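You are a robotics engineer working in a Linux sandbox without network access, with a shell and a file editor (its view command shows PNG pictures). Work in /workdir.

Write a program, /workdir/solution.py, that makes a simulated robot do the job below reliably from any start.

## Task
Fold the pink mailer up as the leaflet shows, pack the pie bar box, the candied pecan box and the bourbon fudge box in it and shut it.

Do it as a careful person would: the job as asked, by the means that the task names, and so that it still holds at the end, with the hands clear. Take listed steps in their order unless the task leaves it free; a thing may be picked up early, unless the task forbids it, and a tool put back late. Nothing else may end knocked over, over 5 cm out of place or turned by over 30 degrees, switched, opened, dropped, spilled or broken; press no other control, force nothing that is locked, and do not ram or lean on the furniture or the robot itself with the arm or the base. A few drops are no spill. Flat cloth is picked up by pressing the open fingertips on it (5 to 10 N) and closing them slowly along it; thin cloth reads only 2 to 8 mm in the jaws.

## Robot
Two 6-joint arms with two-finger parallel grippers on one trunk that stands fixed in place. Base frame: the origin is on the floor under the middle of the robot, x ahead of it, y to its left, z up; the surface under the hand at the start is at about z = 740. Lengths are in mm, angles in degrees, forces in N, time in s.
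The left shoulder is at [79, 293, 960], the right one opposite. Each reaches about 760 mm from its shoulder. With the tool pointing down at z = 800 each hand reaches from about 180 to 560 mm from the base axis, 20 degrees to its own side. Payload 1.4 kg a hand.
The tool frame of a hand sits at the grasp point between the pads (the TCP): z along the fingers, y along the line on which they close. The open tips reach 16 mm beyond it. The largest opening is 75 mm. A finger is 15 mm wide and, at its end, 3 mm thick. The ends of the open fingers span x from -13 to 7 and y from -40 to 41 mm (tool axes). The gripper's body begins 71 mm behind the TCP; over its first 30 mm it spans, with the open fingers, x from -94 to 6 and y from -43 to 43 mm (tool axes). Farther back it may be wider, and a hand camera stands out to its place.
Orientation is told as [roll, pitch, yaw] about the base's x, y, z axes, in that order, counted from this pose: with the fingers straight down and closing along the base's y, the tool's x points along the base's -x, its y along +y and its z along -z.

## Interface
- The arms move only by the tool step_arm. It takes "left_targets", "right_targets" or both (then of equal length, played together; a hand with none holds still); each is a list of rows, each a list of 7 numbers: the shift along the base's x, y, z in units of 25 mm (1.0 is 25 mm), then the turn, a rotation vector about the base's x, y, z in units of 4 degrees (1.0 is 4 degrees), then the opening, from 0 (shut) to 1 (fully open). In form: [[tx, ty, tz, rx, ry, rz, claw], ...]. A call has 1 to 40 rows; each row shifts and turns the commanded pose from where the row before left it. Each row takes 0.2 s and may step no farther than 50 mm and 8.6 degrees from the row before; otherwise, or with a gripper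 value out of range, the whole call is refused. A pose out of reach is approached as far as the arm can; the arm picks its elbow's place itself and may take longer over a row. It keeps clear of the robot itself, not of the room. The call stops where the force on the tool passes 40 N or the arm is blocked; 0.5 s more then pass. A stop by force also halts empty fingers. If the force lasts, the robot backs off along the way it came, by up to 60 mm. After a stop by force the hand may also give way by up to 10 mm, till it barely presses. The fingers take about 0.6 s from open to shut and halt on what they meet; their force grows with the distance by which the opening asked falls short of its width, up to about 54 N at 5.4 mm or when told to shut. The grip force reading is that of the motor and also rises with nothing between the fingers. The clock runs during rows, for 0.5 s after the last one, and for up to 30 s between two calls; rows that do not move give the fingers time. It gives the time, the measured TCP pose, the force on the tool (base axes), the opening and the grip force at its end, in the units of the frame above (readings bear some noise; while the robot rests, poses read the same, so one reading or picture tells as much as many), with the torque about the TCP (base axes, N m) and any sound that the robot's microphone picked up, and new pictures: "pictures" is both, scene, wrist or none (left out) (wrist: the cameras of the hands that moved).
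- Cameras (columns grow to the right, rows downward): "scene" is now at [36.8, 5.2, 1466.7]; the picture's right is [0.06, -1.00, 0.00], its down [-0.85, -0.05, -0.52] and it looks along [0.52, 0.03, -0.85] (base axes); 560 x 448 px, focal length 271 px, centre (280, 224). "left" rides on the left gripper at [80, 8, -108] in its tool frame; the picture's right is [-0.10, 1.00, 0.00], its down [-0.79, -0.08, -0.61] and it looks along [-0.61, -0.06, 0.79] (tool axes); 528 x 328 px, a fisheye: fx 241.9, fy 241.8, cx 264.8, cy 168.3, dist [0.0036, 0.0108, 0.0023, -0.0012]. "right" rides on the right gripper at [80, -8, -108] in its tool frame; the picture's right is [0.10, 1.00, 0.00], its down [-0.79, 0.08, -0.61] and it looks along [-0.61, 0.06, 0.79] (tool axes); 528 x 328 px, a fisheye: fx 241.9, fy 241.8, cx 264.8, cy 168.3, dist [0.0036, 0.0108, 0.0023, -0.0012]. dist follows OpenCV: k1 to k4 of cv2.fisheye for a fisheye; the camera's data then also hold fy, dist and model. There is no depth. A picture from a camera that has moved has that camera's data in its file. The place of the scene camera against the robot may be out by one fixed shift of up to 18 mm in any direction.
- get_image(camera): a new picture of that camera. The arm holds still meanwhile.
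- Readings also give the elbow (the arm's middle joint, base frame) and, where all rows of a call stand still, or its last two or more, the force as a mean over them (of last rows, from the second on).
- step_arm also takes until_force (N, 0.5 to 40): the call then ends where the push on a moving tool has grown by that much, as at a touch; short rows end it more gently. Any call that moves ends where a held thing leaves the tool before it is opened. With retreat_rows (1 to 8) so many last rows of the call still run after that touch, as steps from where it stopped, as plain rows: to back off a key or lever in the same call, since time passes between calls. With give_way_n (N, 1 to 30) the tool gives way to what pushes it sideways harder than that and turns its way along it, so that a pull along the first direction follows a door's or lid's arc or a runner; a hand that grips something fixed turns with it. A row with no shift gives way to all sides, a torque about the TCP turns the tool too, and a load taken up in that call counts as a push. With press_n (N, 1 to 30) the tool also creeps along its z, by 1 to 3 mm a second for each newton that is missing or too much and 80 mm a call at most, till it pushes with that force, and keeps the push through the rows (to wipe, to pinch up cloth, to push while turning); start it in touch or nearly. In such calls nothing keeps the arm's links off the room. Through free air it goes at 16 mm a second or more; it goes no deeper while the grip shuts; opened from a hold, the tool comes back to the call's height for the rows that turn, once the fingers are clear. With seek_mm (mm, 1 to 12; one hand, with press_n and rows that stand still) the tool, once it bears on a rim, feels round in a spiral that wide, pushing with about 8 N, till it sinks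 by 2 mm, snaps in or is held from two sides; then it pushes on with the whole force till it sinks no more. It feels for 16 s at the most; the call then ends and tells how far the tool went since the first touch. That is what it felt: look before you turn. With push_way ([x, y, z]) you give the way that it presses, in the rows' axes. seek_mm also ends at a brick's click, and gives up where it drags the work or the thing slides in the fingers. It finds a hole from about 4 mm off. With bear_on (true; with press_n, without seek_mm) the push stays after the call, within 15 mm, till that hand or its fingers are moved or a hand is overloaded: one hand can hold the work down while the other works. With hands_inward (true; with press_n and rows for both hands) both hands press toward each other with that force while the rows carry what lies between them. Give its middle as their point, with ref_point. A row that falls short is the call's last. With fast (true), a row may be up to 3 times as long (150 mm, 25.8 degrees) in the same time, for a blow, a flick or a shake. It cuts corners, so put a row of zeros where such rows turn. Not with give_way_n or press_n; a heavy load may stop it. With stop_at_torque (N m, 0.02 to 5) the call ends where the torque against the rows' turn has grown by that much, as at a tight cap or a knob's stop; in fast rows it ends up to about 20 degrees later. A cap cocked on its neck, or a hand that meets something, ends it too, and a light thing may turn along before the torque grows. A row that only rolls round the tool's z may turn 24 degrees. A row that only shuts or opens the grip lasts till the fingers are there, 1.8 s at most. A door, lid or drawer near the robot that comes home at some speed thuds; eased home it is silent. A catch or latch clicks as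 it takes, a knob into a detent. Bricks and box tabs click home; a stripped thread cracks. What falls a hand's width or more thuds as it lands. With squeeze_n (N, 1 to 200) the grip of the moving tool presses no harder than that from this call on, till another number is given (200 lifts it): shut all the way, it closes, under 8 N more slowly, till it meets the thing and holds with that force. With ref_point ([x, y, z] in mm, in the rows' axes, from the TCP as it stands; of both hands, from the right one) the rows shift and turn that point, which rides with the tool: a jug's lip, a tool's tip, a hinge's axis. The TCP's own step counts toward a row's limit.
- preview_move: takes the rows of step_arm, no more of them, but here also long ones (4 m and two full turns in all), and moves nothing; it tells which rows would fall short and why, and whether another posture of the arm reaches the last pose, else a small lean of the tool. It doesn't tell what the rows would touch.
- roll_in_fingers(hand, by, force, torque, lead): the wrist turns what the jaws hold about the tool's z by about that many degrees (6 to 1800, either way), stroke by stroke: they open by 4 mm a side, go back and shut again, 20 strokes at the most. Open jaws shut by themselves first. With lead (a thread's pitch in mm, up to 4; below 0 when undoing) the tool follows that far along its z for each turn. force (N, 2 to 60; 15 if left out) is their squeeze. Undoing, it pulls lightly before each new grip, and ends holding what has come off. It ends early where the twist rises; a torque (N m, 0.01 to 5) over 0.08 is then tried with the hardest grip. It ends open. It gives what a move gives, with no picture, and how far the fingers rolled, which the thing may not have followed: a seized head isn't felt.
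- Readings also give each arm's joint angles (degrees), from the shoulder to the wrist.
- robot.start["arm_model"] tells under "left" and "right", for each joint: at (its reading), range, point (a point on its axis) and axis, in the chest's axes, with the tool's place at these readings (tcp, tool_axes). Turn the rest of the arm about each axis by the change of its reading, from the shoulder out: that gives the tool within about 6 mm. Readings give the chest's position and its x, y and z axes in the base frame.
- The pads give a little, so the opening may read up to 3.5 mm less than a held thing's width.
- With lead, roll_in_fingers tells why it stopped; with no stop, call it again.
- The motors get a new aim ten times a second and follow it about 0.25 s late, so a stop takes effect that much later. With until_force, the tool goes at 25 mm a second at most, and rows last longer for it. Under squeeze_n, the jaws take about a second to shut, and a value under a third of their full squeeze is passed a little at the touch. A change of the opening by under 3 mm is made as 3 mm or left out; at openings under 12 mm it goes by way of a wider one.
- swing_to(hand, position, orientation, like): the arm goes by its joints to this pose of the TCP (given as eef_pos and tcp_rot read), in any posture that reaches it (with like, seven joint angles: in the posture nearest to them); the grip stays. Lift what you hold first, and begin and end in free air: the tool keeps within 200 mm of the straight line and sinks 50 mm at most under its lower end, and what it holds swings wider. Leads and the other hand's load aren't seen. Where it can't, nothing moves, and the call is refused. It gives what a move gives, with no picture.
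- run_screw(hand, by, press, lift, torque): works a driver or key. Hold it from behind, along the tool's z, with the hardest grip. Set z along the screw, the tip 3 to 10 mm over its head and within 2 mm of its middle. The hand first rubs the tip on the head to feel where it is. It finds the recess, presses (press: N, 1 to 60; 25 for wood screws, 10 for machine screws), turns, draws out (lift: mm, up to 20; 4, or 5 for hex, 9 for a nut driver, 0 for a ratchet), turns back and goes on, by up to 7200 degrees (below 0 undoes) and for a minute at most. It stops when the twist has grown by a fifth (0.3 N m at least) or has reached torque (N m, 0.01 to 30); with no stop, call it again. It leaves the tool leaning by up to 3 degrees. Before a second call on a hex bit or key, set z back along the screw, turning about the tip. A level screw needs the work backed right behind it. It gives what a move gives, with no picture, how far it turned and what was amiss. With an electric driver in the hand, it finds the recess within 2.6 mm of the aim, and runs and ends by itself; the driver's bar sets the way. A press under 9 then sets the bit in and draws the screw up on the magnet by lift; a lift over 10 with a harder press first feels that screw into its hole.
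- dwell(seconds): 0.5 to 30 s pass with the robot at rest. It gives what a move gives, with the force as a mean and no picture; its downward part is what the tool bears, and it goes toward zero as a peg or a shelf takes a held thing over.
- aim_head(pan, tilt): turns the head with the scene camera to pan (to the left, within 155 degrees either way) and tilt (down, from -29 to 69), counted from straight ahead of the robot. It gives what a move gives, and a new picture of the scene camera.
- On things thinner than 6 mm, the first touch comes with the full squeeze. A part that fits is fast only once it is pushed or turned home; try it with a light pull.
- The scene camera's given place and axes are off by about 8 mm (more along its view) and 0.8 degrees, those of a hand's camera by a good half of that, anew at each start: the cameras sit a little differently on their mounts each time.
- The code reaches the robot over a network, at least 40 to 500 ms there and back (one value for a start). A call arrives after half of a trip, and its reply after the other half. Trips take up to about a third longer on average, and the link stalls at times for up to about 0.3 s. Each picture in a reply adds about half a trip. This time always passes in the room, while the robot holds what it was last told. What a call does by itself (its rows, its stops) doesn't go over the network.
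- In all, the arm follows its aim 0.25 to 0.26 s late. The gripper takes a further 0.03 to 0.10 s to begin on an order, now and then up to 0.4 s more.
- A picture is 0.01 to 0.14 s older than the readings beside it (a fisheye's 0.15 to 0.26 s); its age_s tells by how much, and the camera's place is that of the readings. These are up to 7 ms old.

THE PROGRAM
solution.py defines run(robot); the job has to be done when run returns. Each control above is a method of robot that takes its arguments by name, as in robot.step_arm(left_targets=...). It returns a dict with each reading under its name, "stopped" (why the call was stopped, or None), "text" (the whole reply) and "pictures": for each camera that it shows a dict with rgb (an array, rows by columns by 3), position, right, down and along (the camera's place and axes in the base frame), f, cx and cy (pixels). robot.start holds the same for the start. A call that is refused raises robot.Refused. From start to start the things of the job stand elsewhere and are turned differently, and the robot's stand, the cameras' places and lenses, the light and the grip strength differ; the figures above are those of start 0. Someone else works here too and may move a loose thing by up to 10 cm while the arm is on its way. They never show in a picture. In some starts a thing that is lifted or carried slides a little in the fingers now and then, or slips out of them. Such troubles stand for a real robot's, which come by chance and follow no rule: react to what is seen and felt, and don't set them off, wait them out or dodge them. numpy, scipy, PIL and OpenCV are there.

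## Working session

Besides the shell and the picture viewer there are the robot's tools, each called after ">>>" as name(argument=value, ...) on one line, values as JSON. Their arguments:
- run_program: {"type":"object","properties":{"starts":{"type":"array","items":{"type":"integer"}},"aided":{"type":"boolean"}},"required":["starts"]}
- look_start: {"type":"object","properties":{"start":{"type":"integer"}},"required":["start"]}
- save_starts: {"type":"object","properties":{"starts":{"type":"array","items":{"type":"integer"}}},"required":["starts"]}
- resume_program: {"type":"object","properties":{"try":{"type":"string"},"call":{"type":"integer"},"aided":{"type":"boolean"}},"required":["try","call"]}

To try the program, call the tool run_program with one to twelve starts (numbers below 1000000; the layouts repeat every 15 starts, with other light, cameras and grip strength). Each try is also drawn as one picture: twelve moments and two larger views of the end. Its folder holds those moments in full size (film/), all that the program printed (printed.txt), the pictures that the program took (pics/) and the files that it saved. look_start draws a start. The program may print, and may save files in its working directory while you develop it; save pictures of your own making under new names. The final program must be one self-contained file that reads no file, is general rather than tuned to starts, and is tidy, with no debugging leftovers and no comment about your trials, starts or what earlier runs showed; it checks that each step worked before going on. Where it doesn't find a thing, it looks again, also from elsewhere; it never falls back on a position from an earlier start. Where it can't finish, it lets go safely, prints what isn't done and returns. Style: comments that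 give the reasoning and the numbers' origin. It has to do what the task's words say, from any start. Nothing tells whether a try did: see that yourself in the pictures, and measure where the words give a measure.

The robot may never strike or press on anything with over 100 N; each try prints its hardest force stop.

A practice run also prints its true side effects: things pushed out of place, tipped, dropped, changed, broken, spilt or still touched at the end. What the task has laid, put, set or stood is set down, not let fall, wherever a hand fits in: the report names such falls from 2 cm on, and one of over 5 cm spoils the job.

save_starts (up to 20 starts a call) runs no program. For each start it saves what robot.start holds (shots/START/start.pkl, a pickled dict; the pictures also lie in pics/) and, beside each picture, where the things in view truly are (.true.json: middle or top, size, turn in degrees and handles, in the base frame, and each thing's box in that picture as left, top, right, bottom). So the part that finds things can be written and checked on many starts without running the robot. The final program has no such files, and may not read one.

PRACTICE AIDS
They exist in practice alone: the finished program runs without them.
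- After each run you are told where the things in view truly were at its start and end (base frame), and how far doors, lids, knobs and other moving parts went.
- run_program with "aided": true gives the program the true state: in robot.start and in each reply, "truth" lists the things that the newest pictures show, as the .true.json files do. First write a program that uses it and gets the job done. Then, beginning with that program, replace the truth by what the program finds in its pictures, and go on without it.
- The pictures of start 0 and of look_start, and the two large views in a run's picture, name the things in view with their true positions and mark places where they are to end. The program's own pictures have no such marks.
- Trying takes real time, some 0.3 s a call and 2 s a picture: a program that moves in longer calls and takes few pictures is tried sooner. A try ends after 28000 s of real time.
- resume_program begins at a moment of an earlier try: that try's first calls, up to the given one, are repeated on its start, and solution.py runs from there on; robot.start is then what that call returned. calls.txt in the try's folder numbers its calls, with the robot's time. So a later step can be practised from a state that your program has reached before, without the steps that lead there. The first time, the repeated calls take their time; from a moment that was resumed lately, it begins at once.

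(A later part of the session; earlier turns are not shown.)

```bash
cd /workdir && wc -l src/*.py && cat src/p1.py
```

```text
  116 src/dbg.py
  221 src/p1.py
  351 src/p2.py
  150 src/p3.py
  383 src/p4.py
  430 src/p5.py
   72 src/p6.py
 1723 total
"""Fold a flat roll-end mailer, pack three small boxes in it and shut it.

Plan
  1. Find the flat blank and use its known outline to calibrate both arms and all three cameras.
  2. Put the goods out of the way, then fold in the leaflet's order: front and back walls, ears,
     side walls with their inner walls and tabs, lid wings.
  3. Pack the goods side by side and shut the lid with wings and tuck flap inside.
After every step both hands withdraw and the three cameras measure the mailer's place and all its
creases. The next step is chosen from that measurement, so a step that failed is simply done again.

Units: mm, degrees, N. "Box frame": origin under the middle of the mailer's floor, X toward the lid,
Y to its left, Z up from the table. A side s is +1 for left and -1 for right.
"""
import contextlib
import copy
import re

import cv2
import numpy as np
from scipy.spatial.transform import Rotation

# ------------------------------------------------------------------------------------- geometry


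def V(*a):
    return np.array(a, float)


def unit(v):
    return v / np.linalg.norm(v)


def cos(a):
    return np.cos(np.radians(a))


def sin(a):
    return np.sin(np.radians(a))


def wrap(a):
    return (a + 180) % 360 - 180


def rv(*v):
    """Rotation matrix of a rotation vector in degrees."""
    return cv2.Rodrigues(np.radians(V(*v)))[0]


def to_rv(R):
    return np.degrees(Rotation.from_matrix(R).as_rotvec())


def yawed(a):
    return rv(0, 0, a)


UP = V(0, 0, 1)
DOWNWARD = np.diag([-1., 1., -1.])      # tool axes with the fingers straight down
HAND = {1: 'left', -1: 'right'}
TIP = V(1, 0, 16)                       # fingertips in the tool frame
TABLE = 740.
CARD = 2.6                              # thickness of the board


def lean(s, tilt, fwd=0, yaw=0):
    """Tool axes: turned inward by yaw, then leaning out to side s by tilt and pointing ahead by fwd."""
    return rv(-s * tilt, -fwd, 0) @ yawed(-s * yaw) @ DOWNWARD


def square(s, tilt, fwd):
    """Like lean, but the jaws close exactly across a crease that runs along X."""
    return rv(-s * tilt, 0, 0) @ rv(0, -fwd, 0) @ DOWNWARD


def _panels():
    """name: (parent, point on the hinge, direction away from it, outline), measured on the flat blank."""
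    panels = {
        'floor': (None, None, None, [(-64, -103), (64, -103), (64, 103), (-64, 103)]),
        'front': ('floor', (-64, 0), (-1, 0), [(-64, -100), (-64, 100), (-127, 100), (-127, 12), (-119, 7),
                                               (-117, 0), (-119, -7), (-127, -12), (-127, -100)]),
        'back': ('floor', (64, 0), (1, 0), [(64, -100), (127, -100), (127, 100), (64, 100)]),
        'lid': ('back', (127, 0), (1, 0), [(127, -93), (251, -93), (251, 93), (127, 93)]),
        'tuck': ('lid', (251, 0), (1, 0), [(251, -87), (290, -87), (303, -78), (308, -62), (308, 62),
                                           (303, 78), (290, 87), (251, 87)])}
    ear = [(66, 100), (125, 100), (122.5, 133), (110, 158.4), (66, 158.4)]
    wing = [(128, 92), (246.5, 92), (226, 145.5), (190, 146), (175, 142), (155, 130), (137.5, 113.5)]
    for s, side in HAND.items():
        for name, parent, y, outline in (
                ('front ear', 'front', 100, [(-x, y) for x, y in ear]),
                ('back ear', 'back', 100, ear),
                ('wing', 'lid', 92, wing),
                ('outer', 'floor', 103, [(-64, 103), (64, 103), (64, 166), (-64, 166)]),
                ('top', side + ' outer', 166, [(-62, 166), (62, 166), (62, 173), (-62, 173)]),
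                ('inner', side + ' top', 173, [(-61, 173), (61, 173), (59.5, 233.5), (-59.5, 233.5)])):
            panels[f'{side} {name}'] = (parent, (0, s * y), (0, s), [(x, s * y) for x, y in outline])
    return panels


PANELS = _panels()
NAMES = list(PANELS)
PARENT = [NAMES.index(p[0]) if p[0] else -1 for p in PANELS.values()]
HINGE = np.array([(*(p[1] or (0, 0)), 0) for p in PANELS.values()], float)
AXIS = np.array([(p[2][1], -p[2][0], 0) if p[2] else (0, 0, 0) for p in PANELS.values()], float)


class Box:
    """The mailer's state: x, y, yaw, then the angle of each panel against its parent."""

    def __init__(self, pose=(0, 0, 0)):
        self.state = np.r_[pose, np.zeros(len(NAMES) - 1)]

    def __getitem__(self, name):
        return self.state[2 + NAMES.index(name)]

    def __setitem__(self, name, angle):
        self.state[2 + NAMES.index(name)] = angle

    @property
    def pose(self):
        return self.state[:3]

    @property
    def axes(self):
        return yawed(self.state[2])

    def but(self, pose=None, **angles):
        box = copy.deepcopy(self)
        if pose is not None:
            box.state[:3] = pose
        for name, angle in angles.items():
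            box[name] = angle
        return box

    def to_base(self, p):
        return V(*self.state[:2], TABLE) + np.asarray(p, float) @ self.axes.T

    def from_base(self, p):
        return (p - V(*self.state[:2], TABLE)) @ self.axes

    def frames(self):
        """For each panel the rotation and shift that take its flat coordinates to the base frame."""
        Rs, ts = [self.axes], [self.to_base((0, 0, CARD / 2))]
        for k in range(1, len(NAMES)):
            R, t, Q = Rs[PARENT[k]], ts[PARENT[k]], rv(*AXIS[k] * self.state[2 + k])
            Rs.append(R @ Q)
            ts.append(t + R @ (HINGE[k] - Q @ HINGE[k]))
        return np.array(Rs), np.array(ts)

    def on(self, name, *p):
        """Box-frame place of the point that lies at p when the panel is flat."""
        Rs, ts = self.frames()
        k = NAMES.index(name)
        return self.from_base(Rs[k] @ V(*p) + ts[k])


class Arm:
    """Kinematics of one arm from the robot's own model."""

    def __init__(self, start, hand):
        model = start['arm_model'][hand]
        chest, origin = np.array(start['chest axes'], float).T, V(*start['chest position'])
        self.used = [i for i, r in enumerate(model['range']) if r[1] > r[0]]
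        self.q0, self.limits, points, axes = (np.array(model[k], float)[self.used]
                                              for k in ('at', 'range', 'point', 'axis'))
        self.points = points @ chest.T + origin
        self.axes = np.array([unit(chest @ a) for a in axes])
        self.p0 = chest @ model['tcp'] + origin
        self.R0 = Rotation.from_matrix(chest @ np.array(model['tool_axes']).T).as_matrix()
        self.offsets = np.zeros(6)      # true joint angles less their readings

    def fk(self, q):
        """TCP, tool axes, and a point and the direction of each joint's axis."""
        R, t, points, axes = np.eye(3), np.zeros(3), [], []
        for axis, point, angle in zip(self.axes, self.points, q - self.q0):
            points.append(R @ point + t)
            axes.append(R @ axis)
            Q = rv(*axis * angle)
            R, t = R @ Q, t + R @ (point - Q @ point)
        return R @ self.p0 + t, R @ self.R0, np.array(points), np.array(axes)

    def ik(self, p, R, q):
        """Damped least squares from q; gives the joints and the miss (mm; 1 rad counts 200 mm)."""
        for _ in range(40):
            p1, R1, points, axes = self.fk(q)
            miss = np.r_[p - p1, 200 * np.radians(to_rv(R @ R1.T))]
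            if np.linalg.norm(miss) < .05:
                break
            J = np.vstack([np.cross(axes, p1 - points).T, 200 * axes.T])
            d = np.degrees(np.linalg.solve(J.T @ J + 25 * np.eye(6), J.T @ miss))
            q = np.clip(q + d * min(1, 20 / (abs(d).max() + 1e-9)), *self.limits.T)
        return q, np.linalg.norm(miss)

    def shifted(self, p, R, q, dq):
        """The pose (p, R) near joints q after these joints have turned by dq."""
        (p1, R1), (p2, R2) = self.fk(q)[:2], self.fk(q + dq)[:2]
        return p + p2 - p1, R2 @ R1.T @ R

    def slack(self, way):
        """Degrees to the nearest joint stop in this pose, below 0 if it is out of reach.

        The elbow's last 15 degrees are not counted: a straight arm cannot push."""
        q, miss = self.ik(way.tcp(), way.R, self.q0)
        room = np.minimum(q - self.limits[:, 0], self.limits[:, 1] - q) - V(0, 0, 15, 0, 0, 0)
        return -miss if miss > 1 else room.min()


class Way:
    """A waypoint: tip place p, tool axes R, opening w, and the force F to put on the work.

    p is the place of the finger on the tool's +y or -y side (finger = 1, -1) or lies midway (0)."""

    def __init__(self, p, R, w=0., finger=0, F=(0, 0, 0)):
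        self.p, self.R, self.w, self.finger, self.F = V(*p), R, w, finger, V(*F)

    def tcp(self):
        return self.p - self.R @ (TIP + V(0, self.finger * self.w / 2, 0))

    def but(self, shift=(0, 0, 0), w=None, F=None):
        return Way(self.p + shift, self.R, self.w if w is None else w, self.finger, self.F if F is None else F)
```

```bash
cd /workdir && cat src/p3.py src/p4.py
```

```text
# --------------------------------------------------------------------------------------- motion

STIFFNESS = V(300, 350, 400, 13, 15, 9)     # of the joints' servos, N m / rad, measured by pressing on the table


class Failed(Exception):
    """A step did not go as it should; the hands back out and the state is measured anew."""


class Bot:
    """The robot in calibrated coordinates, with what is known of the mailer and the goods."""

    def __init__(self, robot):
        self.robot, self.reply = robot, robot.start
        self.arm = {s: Arm(robot.start, hand) for s, hand in HAND.items()}
        self.mount = {s: np.zeros(6) for s in (1, -1, 0)}       # each camera's shift and turn; 0 is the head's
        self.box = Box()
        self.station = 0            # the box's yaw for which the tool axes given to way() hold as they are
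        self.clicks = 0
        self.aim = {s: self.read_pose(s) for s in HAND}
        self.opening = {s: min(75., self.width(s)) for s in HAND}
        self.target = {s: self.here(s) for s in HAND}
        self.busy = 1               # the hand that moved last
        self.grip_point = None      # where the holding fingertip was when the box's place was last updated
        self.goods = {}             # poses of the goods on the table
        self.brought = set()        # the goods that have been carried to the mailer
        self.packed = {}            # poses, in the box frame, of those that lie in it
        self.latched = set()        # the sides whose tabs were heard to click
        self.tries = {}

    def read(self, s, name):
        return np.array(self.reply[f'{HAND[s]}_{name}'], float)

    def read_pose(self, s):
        turn = Rotation.from_euler('xyz', self.read(s, 'tcp_rot'), degrees=True).as_matrix()
        return self.read(s, 'eef_pos'), turn @ DOWNWARD

    def joints(self, s):
        return self.read(s, 'joint angles')[self.arm[s].used]

    def width(self, s):
        return float(self.read(s, 'width'))

    def force(self, s):
        return self.read(s, 'ft_force')

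    def pose(self, s):
        return self.arm[s].shifted(*self.read_pose(s), self.joints(s), self.arm[s].offsets)

    def tip(self, s, finger=0):
        p, R = self.pose(s)
        return p + R @ (TIP + V(0, finger * self.width(s) / 2, 0))

    def here(self, s):
        return Way(self.tip(s), self.pose(s)[1], self.opening[s])

    def way(self, p, R, w=0., finger=0, F=(0, 0, 0)):
        """A waypoint whose place and force are given in the box frame."""
        return Way(self.box.to_base(p), yawed(self.box.pose[2] - self.station) @ R, w, finger, self.box.axes @ V(*F))

    def order(self, s, way):
        """The pose to command for a waypoint: beyond it by as much as the soft joints yield to its force."""
        arm = self.arm[s]
        q, _ = arm.ik(way.tcp(), way.R, self.joints(s))
        _, _, points, axes = arm.fk(q)
        torque = np.cross(axes, (way.p - points) / 1000) @ way.F
        return arm.shifted(way.tcp(), way.R, q, np.degrees(torque / STIFFNESS) - arm.offsets)

    def go(self, ways, step=25, turn=6, hold=0, may_stop=False, **options):
        """Moves the hands through their waypoints ({side: Way or list}) together, a row at most step mm and
        turn degrees, then holds for so many rows. Raises Failed on a stop unless may_stop."""
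        ways = {s: w if isinstance(w, list) else [w] for s, w in ways.items()}
        rows, legs = {s: [] for s in ways}, []
        self.busy = list(ways)[-1]
        for k in range(max(map(len, ways.values()))):
            leg = {s: w[min(k, len(w) - 1)] for s, w in ways.items()}
            moves = {}
            for s, way in leg.items():
                p, R = self.order(s, way)
                moves[s] = (p - self.aim[s][0], to_rv(R @ self.aim[s][1].T), self.opening[s], way.w)
                self.aim[s], self.opening[s] = (p, R), way.w
            n = max(int(max(np.linalg.norm(d) / step, np.linalg.norm(r) / turn)) + 1 for d, r, _, _ in moves.values())
            for s, (d, r, w0, w1) in moves.items():
                rows[s] += [[*d / n / 25, *r / n / 4, (w0 + (w1 - w0) * (i + 1) / n) / 75] for i in range(n)]
            legs += [leg] * n
        for s in rows:
            rows[s] += [[0] * 6 + [self.opening[s] / 75]] * hold
        legs += legs[-1:] * hold
        for first in range(0, len(legs), 40):
            call = {HAND[s] + '_targets': [[*map(float, row[:6]), float(np.clip(row[6], 0, 1))]
                                           for row in rows[s][first:first + 40]] for s in rows}
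            call.update({k: v for k, v in options.items() if k != 'pictures' or first + 40 >= len(legs)})
            self.reply = self.robot.step_arm(**call)
            self.clicks += self.reply['text'].count('click')
            stopped = self.reply['stopped'] or ('out of reach' if 'out of reach' in self.reply['text'] else '')
            done = min(first + 40, len(legs))
            if stopped:
                row = re.search(r'row (\d+)', self.reply['stopped'] or self.reply['text'])
                done = min(done, first + int(row.group(1))) if row else done
            self.target.update(legs[done - 1])
            if stopped:
                break
        if not stopped:
            return True
        # After a stop the robot takes the poses that it has reached as its commands.
        for s in HAND if self.reply['stopped'] else ways:
            self.aim[s] = self.read_pose(s)
        if 'held thing' in stopped and not may_stop:
            # A flap that slips from between the jaws ends a call too; it is no obstacle.
            rest = [leg for k, leg in enumerate(legs[done - 1:]) if k == 0 or leg is not legs[done + k - 2]]
            ways = {s: [leg.get(s, self.target[s]) for leg in rest] for s in HAND}
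            return self.go(ways, step, turn, hold, **options)
        if not may_stop:
            raise Failed(stopped)
        return False

    def resync(self, *sides):
        """Rows are relative, and a stop leaves the command some millimetres from where it is reckoned to be.
        A swing to the reckoned pose makes it exact again. These hands must be at rest in free air."""
        for s in sides:
            (p, R), (p1, R1) = self.aim[s], self.read_pose(s)
            if np.linalg.norm(p - p1) > 3 or np.linalg.norm(to_rv(R @ R1.T)) > .9:     # more than friction leaves
                angles = Rotation.from_matrix(R @ DOWNWARD).as_euler('xyz', degrees=True)
                with contextlib.suppress(self.robot.Refused):
                    self.reply = self.robot.swing_to(hand=HAND[s], position=p.tolist(), orientation=angles.tolist(),
                                                     like=self.read(s, 'joint angles').tolist())

    def camera(self, s, picture):
        """Calibrated place and axes of the head's camera (s = 0) or of a hand's."""
        p = V(*picture['position'])
        R = Rotation.from_matrix(np.array([picture[k] for k in ('right', 'down', 'along')]).T).as_matrix()
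        if s:
            (p0, R0), (p1, R1) = self.read_pose(s), self.pose(s)
            p, R = p1 + R1 @ R0.T @ (p - p0), R1 @ R0.T @ R
        return p + R @ self.mount[s][:3], R @ rv(*self.mount[s][3:])

    def views(self):
        """The pictures of the last reply, {0: head, 1: left, -1: right}, with the robot masked out."""
        views = {}
        for s, name in ((0, 'scene'), *HAND.items()):
            picture = self.reply['pictures'].get(name)
            if picture is not None:
                views[s] = View(picture, *self.camera(s, picture))
                solids = [] if s else [PLATE]
                for k, arm in self.arm.items():
                    solids += arm_solids(arm, self.joints(k) + arm.offsets, self.width(k), k == s)
                views[s].hide(solids)
        return views


# -------------------------------------------------------------------------------------- looking


def post(s):
    """Where a hand waits between steps: beside the mailer, its camera looking at it from the side."""
    return Way((385, s * 255, 960), lean(s, 30, 8, 75))


def aside(s):
    """Where an arm hides nothing of the table from the head's camera."""
    return Way((255, s * 540, 950), lean(s, 8, 8))


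def look_from(bot, place, pictures='both'):
    """Brings both hands to place(side); the two still rows let the arms settle before the pictures."""
    bot.go({s: place(s) for s in HAND}, step=40, turn=8, hold=2, pictures=pictures)
    return list(bot.views().values())


def find_blank(bot):
    """Finds the flat blank with the head's camera, turning the head if need be."""
    for pan, tilt in ((0, 58), (0, 50), (20, 58), (-20, 58), (0, 66)):
        bot.go({s: aside(s) for s in HAND}, step=40, turn=8)
        bot.reply = bot.robot.aim_head(pan=pan, tilt=tilt)
        view = bot.views()[0]
        bot.box = Box(search_pose([view], Box()))
        if fit_edges([view], bot.box, spreads(10, .01), (10, 1), (6, 4, 3, 2))[1] > .6:
            return
    raise Failed('the flat mailer is not to be seen')


# Tip x, y from the hands' midline, height, tilt, fwd, yaw: poses as varied as those of the work to come.
CALIBRATION_POSES = ((400, 170, 170, 25, 10, 20), (380, 130, 120, 25, 12, 75), (450, 140, 80, 55, 15, 85),
                     (440, 120, 70, 58, 25, 0), (340, 150, 60, 50, 5, -15), (330, 120, 70, 12, 8, 0),
                     (470, 110, 90, 5, 30, 10), (420, 140, 110, 0, 5, 80), (350, 160, 100, 40, 25, 45),
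                     (460, 170, 60, 20, 5, -20), (390, 110, 150, 45, 0, 10), (430, 120, 60, 30, 20, 55))


def calibrate(bot):
    """Finds the joints' offsets and the cameras' mounts from pictures of the flat blank.

    The read poses of the hands are off by up to 6 degrees, the folds need them within about 2 mm. Each
    picture tells how its camera must move for the blank's outline to fit; these moves are explained by six
    offsets and a mount per arm, the head camera's mount and the blank's pose (33 unknowns)."""
    for s in HAND:
        bot.arm[s].offsets = np.zeros(6)
    bot.mount = {s: np.zeros(6) for s in bot.mount}
    find_blank(bot)
    midline = np.clip(bot.box.to_base((50, 0, 0))[1], -60, 60)
    shots = [bot.reply]
    for k, (x, y, z, *angles) in enumerate(CALIBRATION_POSES):
        shift = midline + (0, 50, -50)[k % 3]
        bot.go({s: Way((x, shift + s * y, TABLE + z), lean(s, *angles), 30) for s in HAND},
               step=35, turn=8, hold=2, pictures='wrist', may_stop=True)
        shots.append(bot.reply)
    view = look_from(bot, aside, 'scene')[0]
    last, box = bot.reply, bot.box.but()
    if np.linalg.norm(search_pose([view], box)[:2] - box.pose[:2]) > 18:
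        raise Failed('the mailer was moved during the calibration')
    first = {1: 0, -1: 12, 0: 24}
    prior = np.diag(1 / np.r_[np.tile([2.5] * 6 + [4] * 3 + [.6] * 3, 2), [8] * 3, [.8] * 3, [20, 20, 3]] ** 2)
    x = np.zeros(33)
    for reaches in ((14, 8, 5, 3, 3), (6, 4, 3, 2)):
        data = []
        for bot.reply in shots:
            for s, view in bot.views().items():
                p, R, J = view.p, view.R, np.zeros((6, 33))
                if reaches[0] > 10:
                    lock_on(view, bot.box)
                info, matched = fit_edges([view], bot.box.but(), spreads(.01, .01), (15, 5), reaches)
                if matched < .6:
                    continue
                if s:
                    _, _, points, axes = bot.arm[s].fk(bot.joints(s))
                    J[:, first[s]:first[s] + 6] = np.vstack([np.radians(np.cross(axes, p - points)).T, axes.T])
                m = first[s] + 6 * abs(s)
                J[:3, m:m + 3] = J[3:, m + 3:m + 6] = R
                J[:2, 30:32] = -np.eye(2)
                J[:, 32] = -np.r_[np.radians(np.cross(UP, p - bot.box.to_base((0, 0, 0)))), UP]
                # The joints' play leaves each picture about 0.6 mm and 0.2 degrees off on its own.
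                cover = np.linalg.inv(info[-6:, -6:] + 1e-4 * np.eye(6)) + np.diag([.36] * 3 + [.04] * 3)
                data.append((s, J, np.r_[view.p - p, to_rv(view.R @ R.T)], np.linalg.inv(cover)))
        d = np.zeros(33)
        for k in range(6):
            misses = [(y - J @ d) @ W @ (y - J @ d) for _, J, y, W in data]
            rows = [(J, y, W / (1 + min(k, 1) * miss / 20)) for (_, J, y, W), miss in zip(data, misses)]
            d = np.linalg.solve(prior + sum(J.T @ W @ J for J, _, W in rows),
                                sum(J.T @ W @ y for J, y, W in rows) - prior @ x)
        x += d
        bot.box.state[:3] += d[30:]
        for s, m in first.items():
            bot.mount[s] = bot.mount[s] + d[m + 6 * abs(s):][:6]
            if s:
                bot.arm[s].offsets = bot.arm[s].offsets + d[m:m + 6]
    bot.reply = last
    agreeing = [s for (s, *_), miss in zip(data, misses) if miss < 30]
    if min(agreeing.count(s) for s in HAND) < 7:
        raise Failed('the calibration pictures disagree')


def survey(bot, *creases):
    """Measures the mailer from both posts and the head; creases names those that may be far from expected."""
    views = look_from(bot, post)
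    bot.matched, bot.box = measure(views, bot.box, creases)
    bot.resync(*HAND)
    if abs(bot.box.pose[2]) < 30 and bot.box['lid'] < 5:       # the cameras see into the mailer
        for name in sorted(bot.brought):
            pose = find_good(views, name, bot.box, inside=True)
            if pose is not None:
                bot.packed[name] = V(*bot.box.from_base(V(*pose[:2], TABLE))[:2], wrap(2 * (pose[2] - bot.box.pose[2])) / 2)
            elif name in bot.packed:
                locate_goods(bot, [name])
                if name in bot.goods:
                    del bot.packed[name]


def via(bot, s, *ways, **options):
    return bot.go({s: list(ways)}, **options)


def withdraw(bot):
    """Backs both hands out from wherever they are: along the fingers, which taper, then over the lid."""
    for s in (bot.busy, -bot.busy):
        here = bot.here(s)
        if min(np.linalg.norm(here.p - place(s).p) for place in (post, aside)) < 30:
            continue
        if here.w == 0 and holds_good(bot, s):
            lower(bot, s, here.but((TABLE + 10 - here.p[2]) * UP))
        here = bot.here(s).but(w=min(75, bot.width(s) + 8))
        via(bot, s, here, hold=2, may_stop=True, squeeze_n=200)
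        via(bot, s, here.but(-110 * here.R[:, 2]), step=12, may_stop=True)
        x, y, _ = bot.tip(s)
        if s * y < 120:
            via(bot, s, Way((min(x, 360), y, 990), lean(s, 50, 10)), step=15, may_stop=True)
        via(bot, s, post(s), may_stop=True)


# ---------------------------------------------------------------------------------------- goods

WORK_ZONE = (-365, 330)         # y between which the blank and the fingers sweep the table


def locate_goods(bot, names):
    """Finds these goods on the table with the arms aside, turning the head for any that it misses."""
    for name in names:
        bot.goods.pop(name, None)
    bot.go({s: aside(s) for s in HAND}, step=40, turn=8)
    for pan in (0, 25, -25):
        bot.reply = bot.robot.aim_head(pan=pan, tilt=58)
        views = [bot.views()[0]]
        for name in set(names) - set(bot.goods):
            pose = find_good(views, name, bot.box)
            if pose is not None:
                bot.goods[name] = pose
        if set(names) <= set(bot.goods):
            break
    if pan:
        bot.reply = bot.robot.aim_head(pan=0, tilt=58)


def grip_way(s, pose, fwd, z=TABLE):
    """Jaws round a good that lies at pose, the tool pointing along it by fwd.

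    The pads reach ahead of a leaning tip, so the tip goes 12 mm short of the middle, 10 mm over the ground."""
    Z = yawed(pose[2])
    return Way(V(*pose[:2], z) + Z @ V(-12, 0, 10), Z @ lean(s, 0, fwd), 72)


def plate_gap(arm, way):
    """How far the gripper, its camera and the wrist stay ahead of the robot's own plate."""
    q, _ = arm.ik(way.tcp(), way.R, arm.q0)
    corners = np.vstack(arm_solids(arm, q, way.w, False)[:5])
    return corners[corners[:, 2] < PLATE[:, 2].max() + 25, 0].min() - PLATE[:, 0].max() + 10


def choose_grip(bot, pose, leans):
    """The hand, the good's pose as seen from the end that is gripped, and the lean; None if out of reach."""
    s = 1 if pose[1] > 0 else -1
    options = []
    for flip in (0, 180):
        for rank, fwd in enumerate(leans):
            way = grip_way(s, pose + (0, 0, flip), fwd)
            room = min(min(bot.arm[s].slack(w), plate_gap(bot.arm[s], w)) for w in (way, way.but(120 * UP)))
            if room > 3:
                options.append((min(room, 12) - 3 * rank, flip, fwd))
    if options:
        _, flip, fwd = max(options)
        return s, pose + (0, 0, flip), fwd


def rake(bot, pose):
    """Draws a good that no grip reaches toward the shoulder, with the fingertips behind it."""
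    s = 1 if pose[1] > 0 else -1
    away = V(*pose[:2], 0) - V(*bot.arm[s].points[0, :2], 0)
    heading = np.degrees(np.arctan2(away[1], away[0]))
    u, skew = unit(away), heading - pose[2]
    edge = min(GOOD[0] / 2 / (abs(cos(skew)) + 1e-6), (GOOD[1] / 2 + 12 * abs(cos(skew))) / (abs(sin(skew)) + 1e-6))
    for fwd in (25, 33, 40, 46):        # beyond 46 degrees the hand's camera would touch the table
        behind = Way(V(*pose[:2], TABLE + 9) + u * (edge + 16 + fwd / 4), yawed(heading) @ lean(s, 0, fwd), 20)
        if bot.arm[s].slack(behind.but(30 * UP)) > -1:
            break
    via(bot, s, behind.but(70 * UP - 60 * u), behind.but(30 * UP), may_stop=True)
    drawn = behind.but(-u * np.clip(np.linalg.norm(away) - 430, 60, 140))
    via(bot, s, behind, drawn, drawn.but(10 * u + 5 * UP), drawn.but(80 * UP + 10 * u), step=12, may_stop=True)


def pick(bot, name, leans):
    """Grips and lifts a good. Gives the hand and its lean, or None if no grip with these leans reaches it."""
    for _ in range(3):
        choice = choose_grip(bot, bot.goods[name], leans)
        if choice is None:
            return None
        s, pose, fwd = choice
        way = grip_way(s, pose, fwd)
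        via(bot, s, way.but(120 * UP), way.but(60 * UP), step=35, turn=8, hold=2, pictures='wrist')
        # Someone may have moved it meanwhile, and the hand's camera sees it better anyway.
        seen = find_good([bot.views()[s]], name, bot.box)
        if seen is None:
            raise Failed(f'the {name} box is not where it was')
        bot.goods[name] = seen
        if np.linalg.norm(seen[:2] - pose[:2]) < 25:
            break
    way = grip_way(s, V(*seen[:2], pose[2] + wrap(2 * (seen[2] - pose[2])) / 2), fwd)
    via(bot, s, way.but(30 * UP), way, step=12, hold=1)
    via(bot, s, way.but(w=0), hold=4, squeeze_n=16)
    convey(bot, s, way.but(35 * UP, w=0))
    return s, fwd


def holds_good(bot, s):
    return 39 < bot.width(s) < 51


def convey(bot, s, *ways, **options):
    """Moves a gripped good and checks that it is still between the jaws."""
    if not via(bot, s, *ways, may_stop=True, **options) or not holds_good(bot, s):
        raise Failed('the good is not in the hand, or it met something')


def lower(bot, s, way):
    """Lowers a gripped good to way, or until it touches down; tells whether it got there."""
    via(bot, s, way.but(-3 * UP), step=5, hold=1, may_stop=True, until_force=9)
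    return bot.tip(s)[2] < way.p[2] + 9


def gap_to(pose, others):
    """Least distance on the table from a good's centre line to these outlines, less half the good's width."""
    line = [V(*pose[:2]) + t * V(cos(pose[2]), sin(pose[2])) for t in (-30, 0, 30)]
    return min(-cv2.pointPolygonTest(cv2.convexHull(P[:, :2].astype(np.float32)), tuple(p), True)
               for P in others for p in line) - GOOD[1] / 2


def in_the_way(pose):
    y = good_corners(pose)[:, 1]
    return y.max() > WORK_ZONE[0] and y.min() < WORK_ZONE[1]


def lay_aside(bot, name, s, fwd):
    """Sets the good in the hand down beside the work zone, lengthwise, where it is easy to grip again."""
    others = outlines(bot.box) + [good_corners(pose) for other, pose in bot.goods.items() if other != name]
    spots = [V(x, y, 0) for y in ((420, 500) if s > 0 else (-440, -400)) for x in (420, 370, 480)]
    way = grip_way(s, max(spots, key=lambda pose: min(gap_to(pose, others), 45)), fwd).but(w=0)
    convey(bot, s, way.but(35 * UP), way.but(15 * UP), step=20)
    lower(bot, s, way)
    bot.brought.discard(name)
    here = bot.here(s).but(w=68)
    via(bot, s, here, here, here.but(70 * UP), step=15, squeeze_n=200)


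def park(bot, name):
    held = pick(bot, name, (27, 15, 36, 4, -6))
    if held is None:
        rake(bot, bot.goods[name])
    else:
        lay_aside(bot, name, *held)


def clear_table(bot):
    """Parks every good that lies where the mailer is to be folded."""
    for _ in range(9):
        locate_goods(bot, GOODS)
        names = [name for name, pose in bot.goods.items() if in_the_way(pose)]
        if not names:
            return
        try:
            park(bot, max(names, key=lambda name: abs(bot.goods[name][1])))
        except Failed:
            withdraw(bot)


# --------------------------------------------------------------------------- moving the mailer

ACROSS = V(397, 30, -90)        # lid to the right: each long crease lies between the hands
AHEAD = V(430, 0, 0)            # lid away from the robot: each side faces a hand
NEAR = V(382, 0, 0)             # the same, with the wings in reach
SHUT = V(392, 45, -87)          # lid to the right again: one hand is before the tuck flap, one behind the lid

DRAG_SPOTS = [(x, s * y) for s in HAND for x, y in
              ((-92, 128), (92, 128), (207, 120), (280, 45), (0, 205), (0, 135), (-95, 55), (190, 45))]


def drag(bot, goal):
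    """One stroke of both fingertips pressed on the flat blank, toward the goal pose.

    Finger and table grip the card about equally, so the fingers must be far apart and on small flaps to turn
    it, and about a tenth of the turn is lost. They keep 285 mm ahead, where there is always table."""
    box = bot.box
    pivot, end = box.to_base((50, 0, 0)), Box(goal).to_base((50, 0, 0))
    turns = {np.clip(1.12 * wrap(goal[2] - box.pose[2]), -most, most) for most in (75, 55, 35, 15, 0)}
    best = (-np.inf,)
    for turn, shift in [(turn, part * (end - pivot)) for turn in turns for part in (1, .6, .3)]:
        paths = np.array([[pivot + t * shift + yawed(t * turn) @ (box.to_base((*spot, CARD)) - pivot)
                           for t in np.linspace(0, 1, 9)] for spot in DRAG_SPOTS])
        usable = {s: paths[(paths[..., 0].min(1) > 285) & (paths[..., 0].max(1) < 580)
                           & (np.linalg.norm(paths[..., :2] - bot.arm[s].points[0, :2], axis=2).max(1) < 550)]
                  for s in HAND}
        for left in usable[1]:
            for right in usable[-1]:
                apart = (left - right)[:, 1].min()
                span = min(np.linalg.norm(left[0] - right[0]), 400)
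                score = abs(turn) + np.linalg.norm(shift) / 3 + span / 3 + apart / 20
                if apart > 160 and score > best[0]:
                    best = (score, {1: left, -1: right}, turn / 1.12, shift)
    if len(best) == 1:
        raise Failed('no place to press on the blank')
    _, path, turn, shift = best

    def way(s, k):
        p = path[s][k]
        return Way(p, lean(s, 8 + max(0, 100 - s * p[1]) / 8, np.interp(p[0], [400, 600], [0, 25])))

    bot.go({s: way(s, 0).but(30 * UP) for s in HAND}, step=35, turn=8)
    bot.go({s: way(s, 0).but(F=-7 * UP) for s in HAND}, step=10, hold=1)
    for s in HAND:      # each millimetre of error in height is 2 N, so the height is taken from the touch
        path[s][:, 2] = bot.tip(s)[2]
    bot.go({s: [way(s, k).but(F=5 * unit(path[s][k] - path[s][k - 1]) - 10 * UP) for k in range(1, 9)]
            for s in HAND}, step=14, hold=1)
    bot.go({s: [bot.here(s).but(z * UP) for z in (3, 45)] for s in HAND}, step=12)
    yaw = box.pose[2] + turn
    box.state[:3] = (*(pivot + shift - yawed(yaw) @ V(50, 0, 0))[:2], yaw)


def front_grip(box, y, flip, tilt, up=38):
    """Jaws astride the front wall at Y = y, so far up the wall, leaning along it by tilt."""
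    R = box.axes @ rv(0, box['front'] - 90, 0) @ rv(tilt, 0, 0) @ yawed(flip) @ DOWNWARD
    return Way(box.to_base(box.on('front', -64 - up, y, 0)), R)


def seize(bot, s, way, squeeze):
    via(bot, s, way.but(-80 * way.R[:, 2], w=40), step=35, turn=8)
    via(bot, s, way.but(w=40), step=20)
    via(bot, s, way, hold=3, squeeze_n=squeeze)
    if not 1 < bot.width(s) < 8:
        raise Failed('the front wall is not between the jaws')


def let_go(bot, s):
    here = bot.here(s).but(w=40)
    via(bot, s, here, here, here.but(-80 * here.R[:, 2]), squeeze_n=200)


def carry(bot, goal):
    """Pinches the front wall and slides the mailer as far toward the goal pose as one wrist can turn."""
    box = bot.box
    change = V(*(goal[:2] - box.pose[:2]), wrap(goal[2] - box.pose[2]))
    stages = [box.but(box.pose + t * change) for t in np.linspace(0, 1, 7)]
    options = []
    for s in HAND:
        for grip in [(s * 45, flip, tilt) for flip in (90, -90) for tilt in (0, 12, -12)]:
            ways = [front_grip(stage, *grip) for stage in stages]
            room = [bot.arm[s].slack(way) if s * way.p[1] > -45 else -1
                    for way in [front_grip(box, *grip, up=118)] + ways]
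            n = (np.minimum.accumulate(room) > 6).sum()
            options.append((n, min(*room[:max(n, 1)], 20) - abs(grip[2]) / 4, s, ways))
    n, _, s, ways = max(options, key=lambda option: option[:2])
    if n < 3:
        raise Failed('the front wall is out of reach')
    seize(bot, s, ways[0], 30)
    via(bot, s, *[way.but(2 * UP) for way in ways[1:n - 1]], step=12, turn=4, hold=1)
    bot.box = stages[n - 2]
    let_go(bot, s)
```

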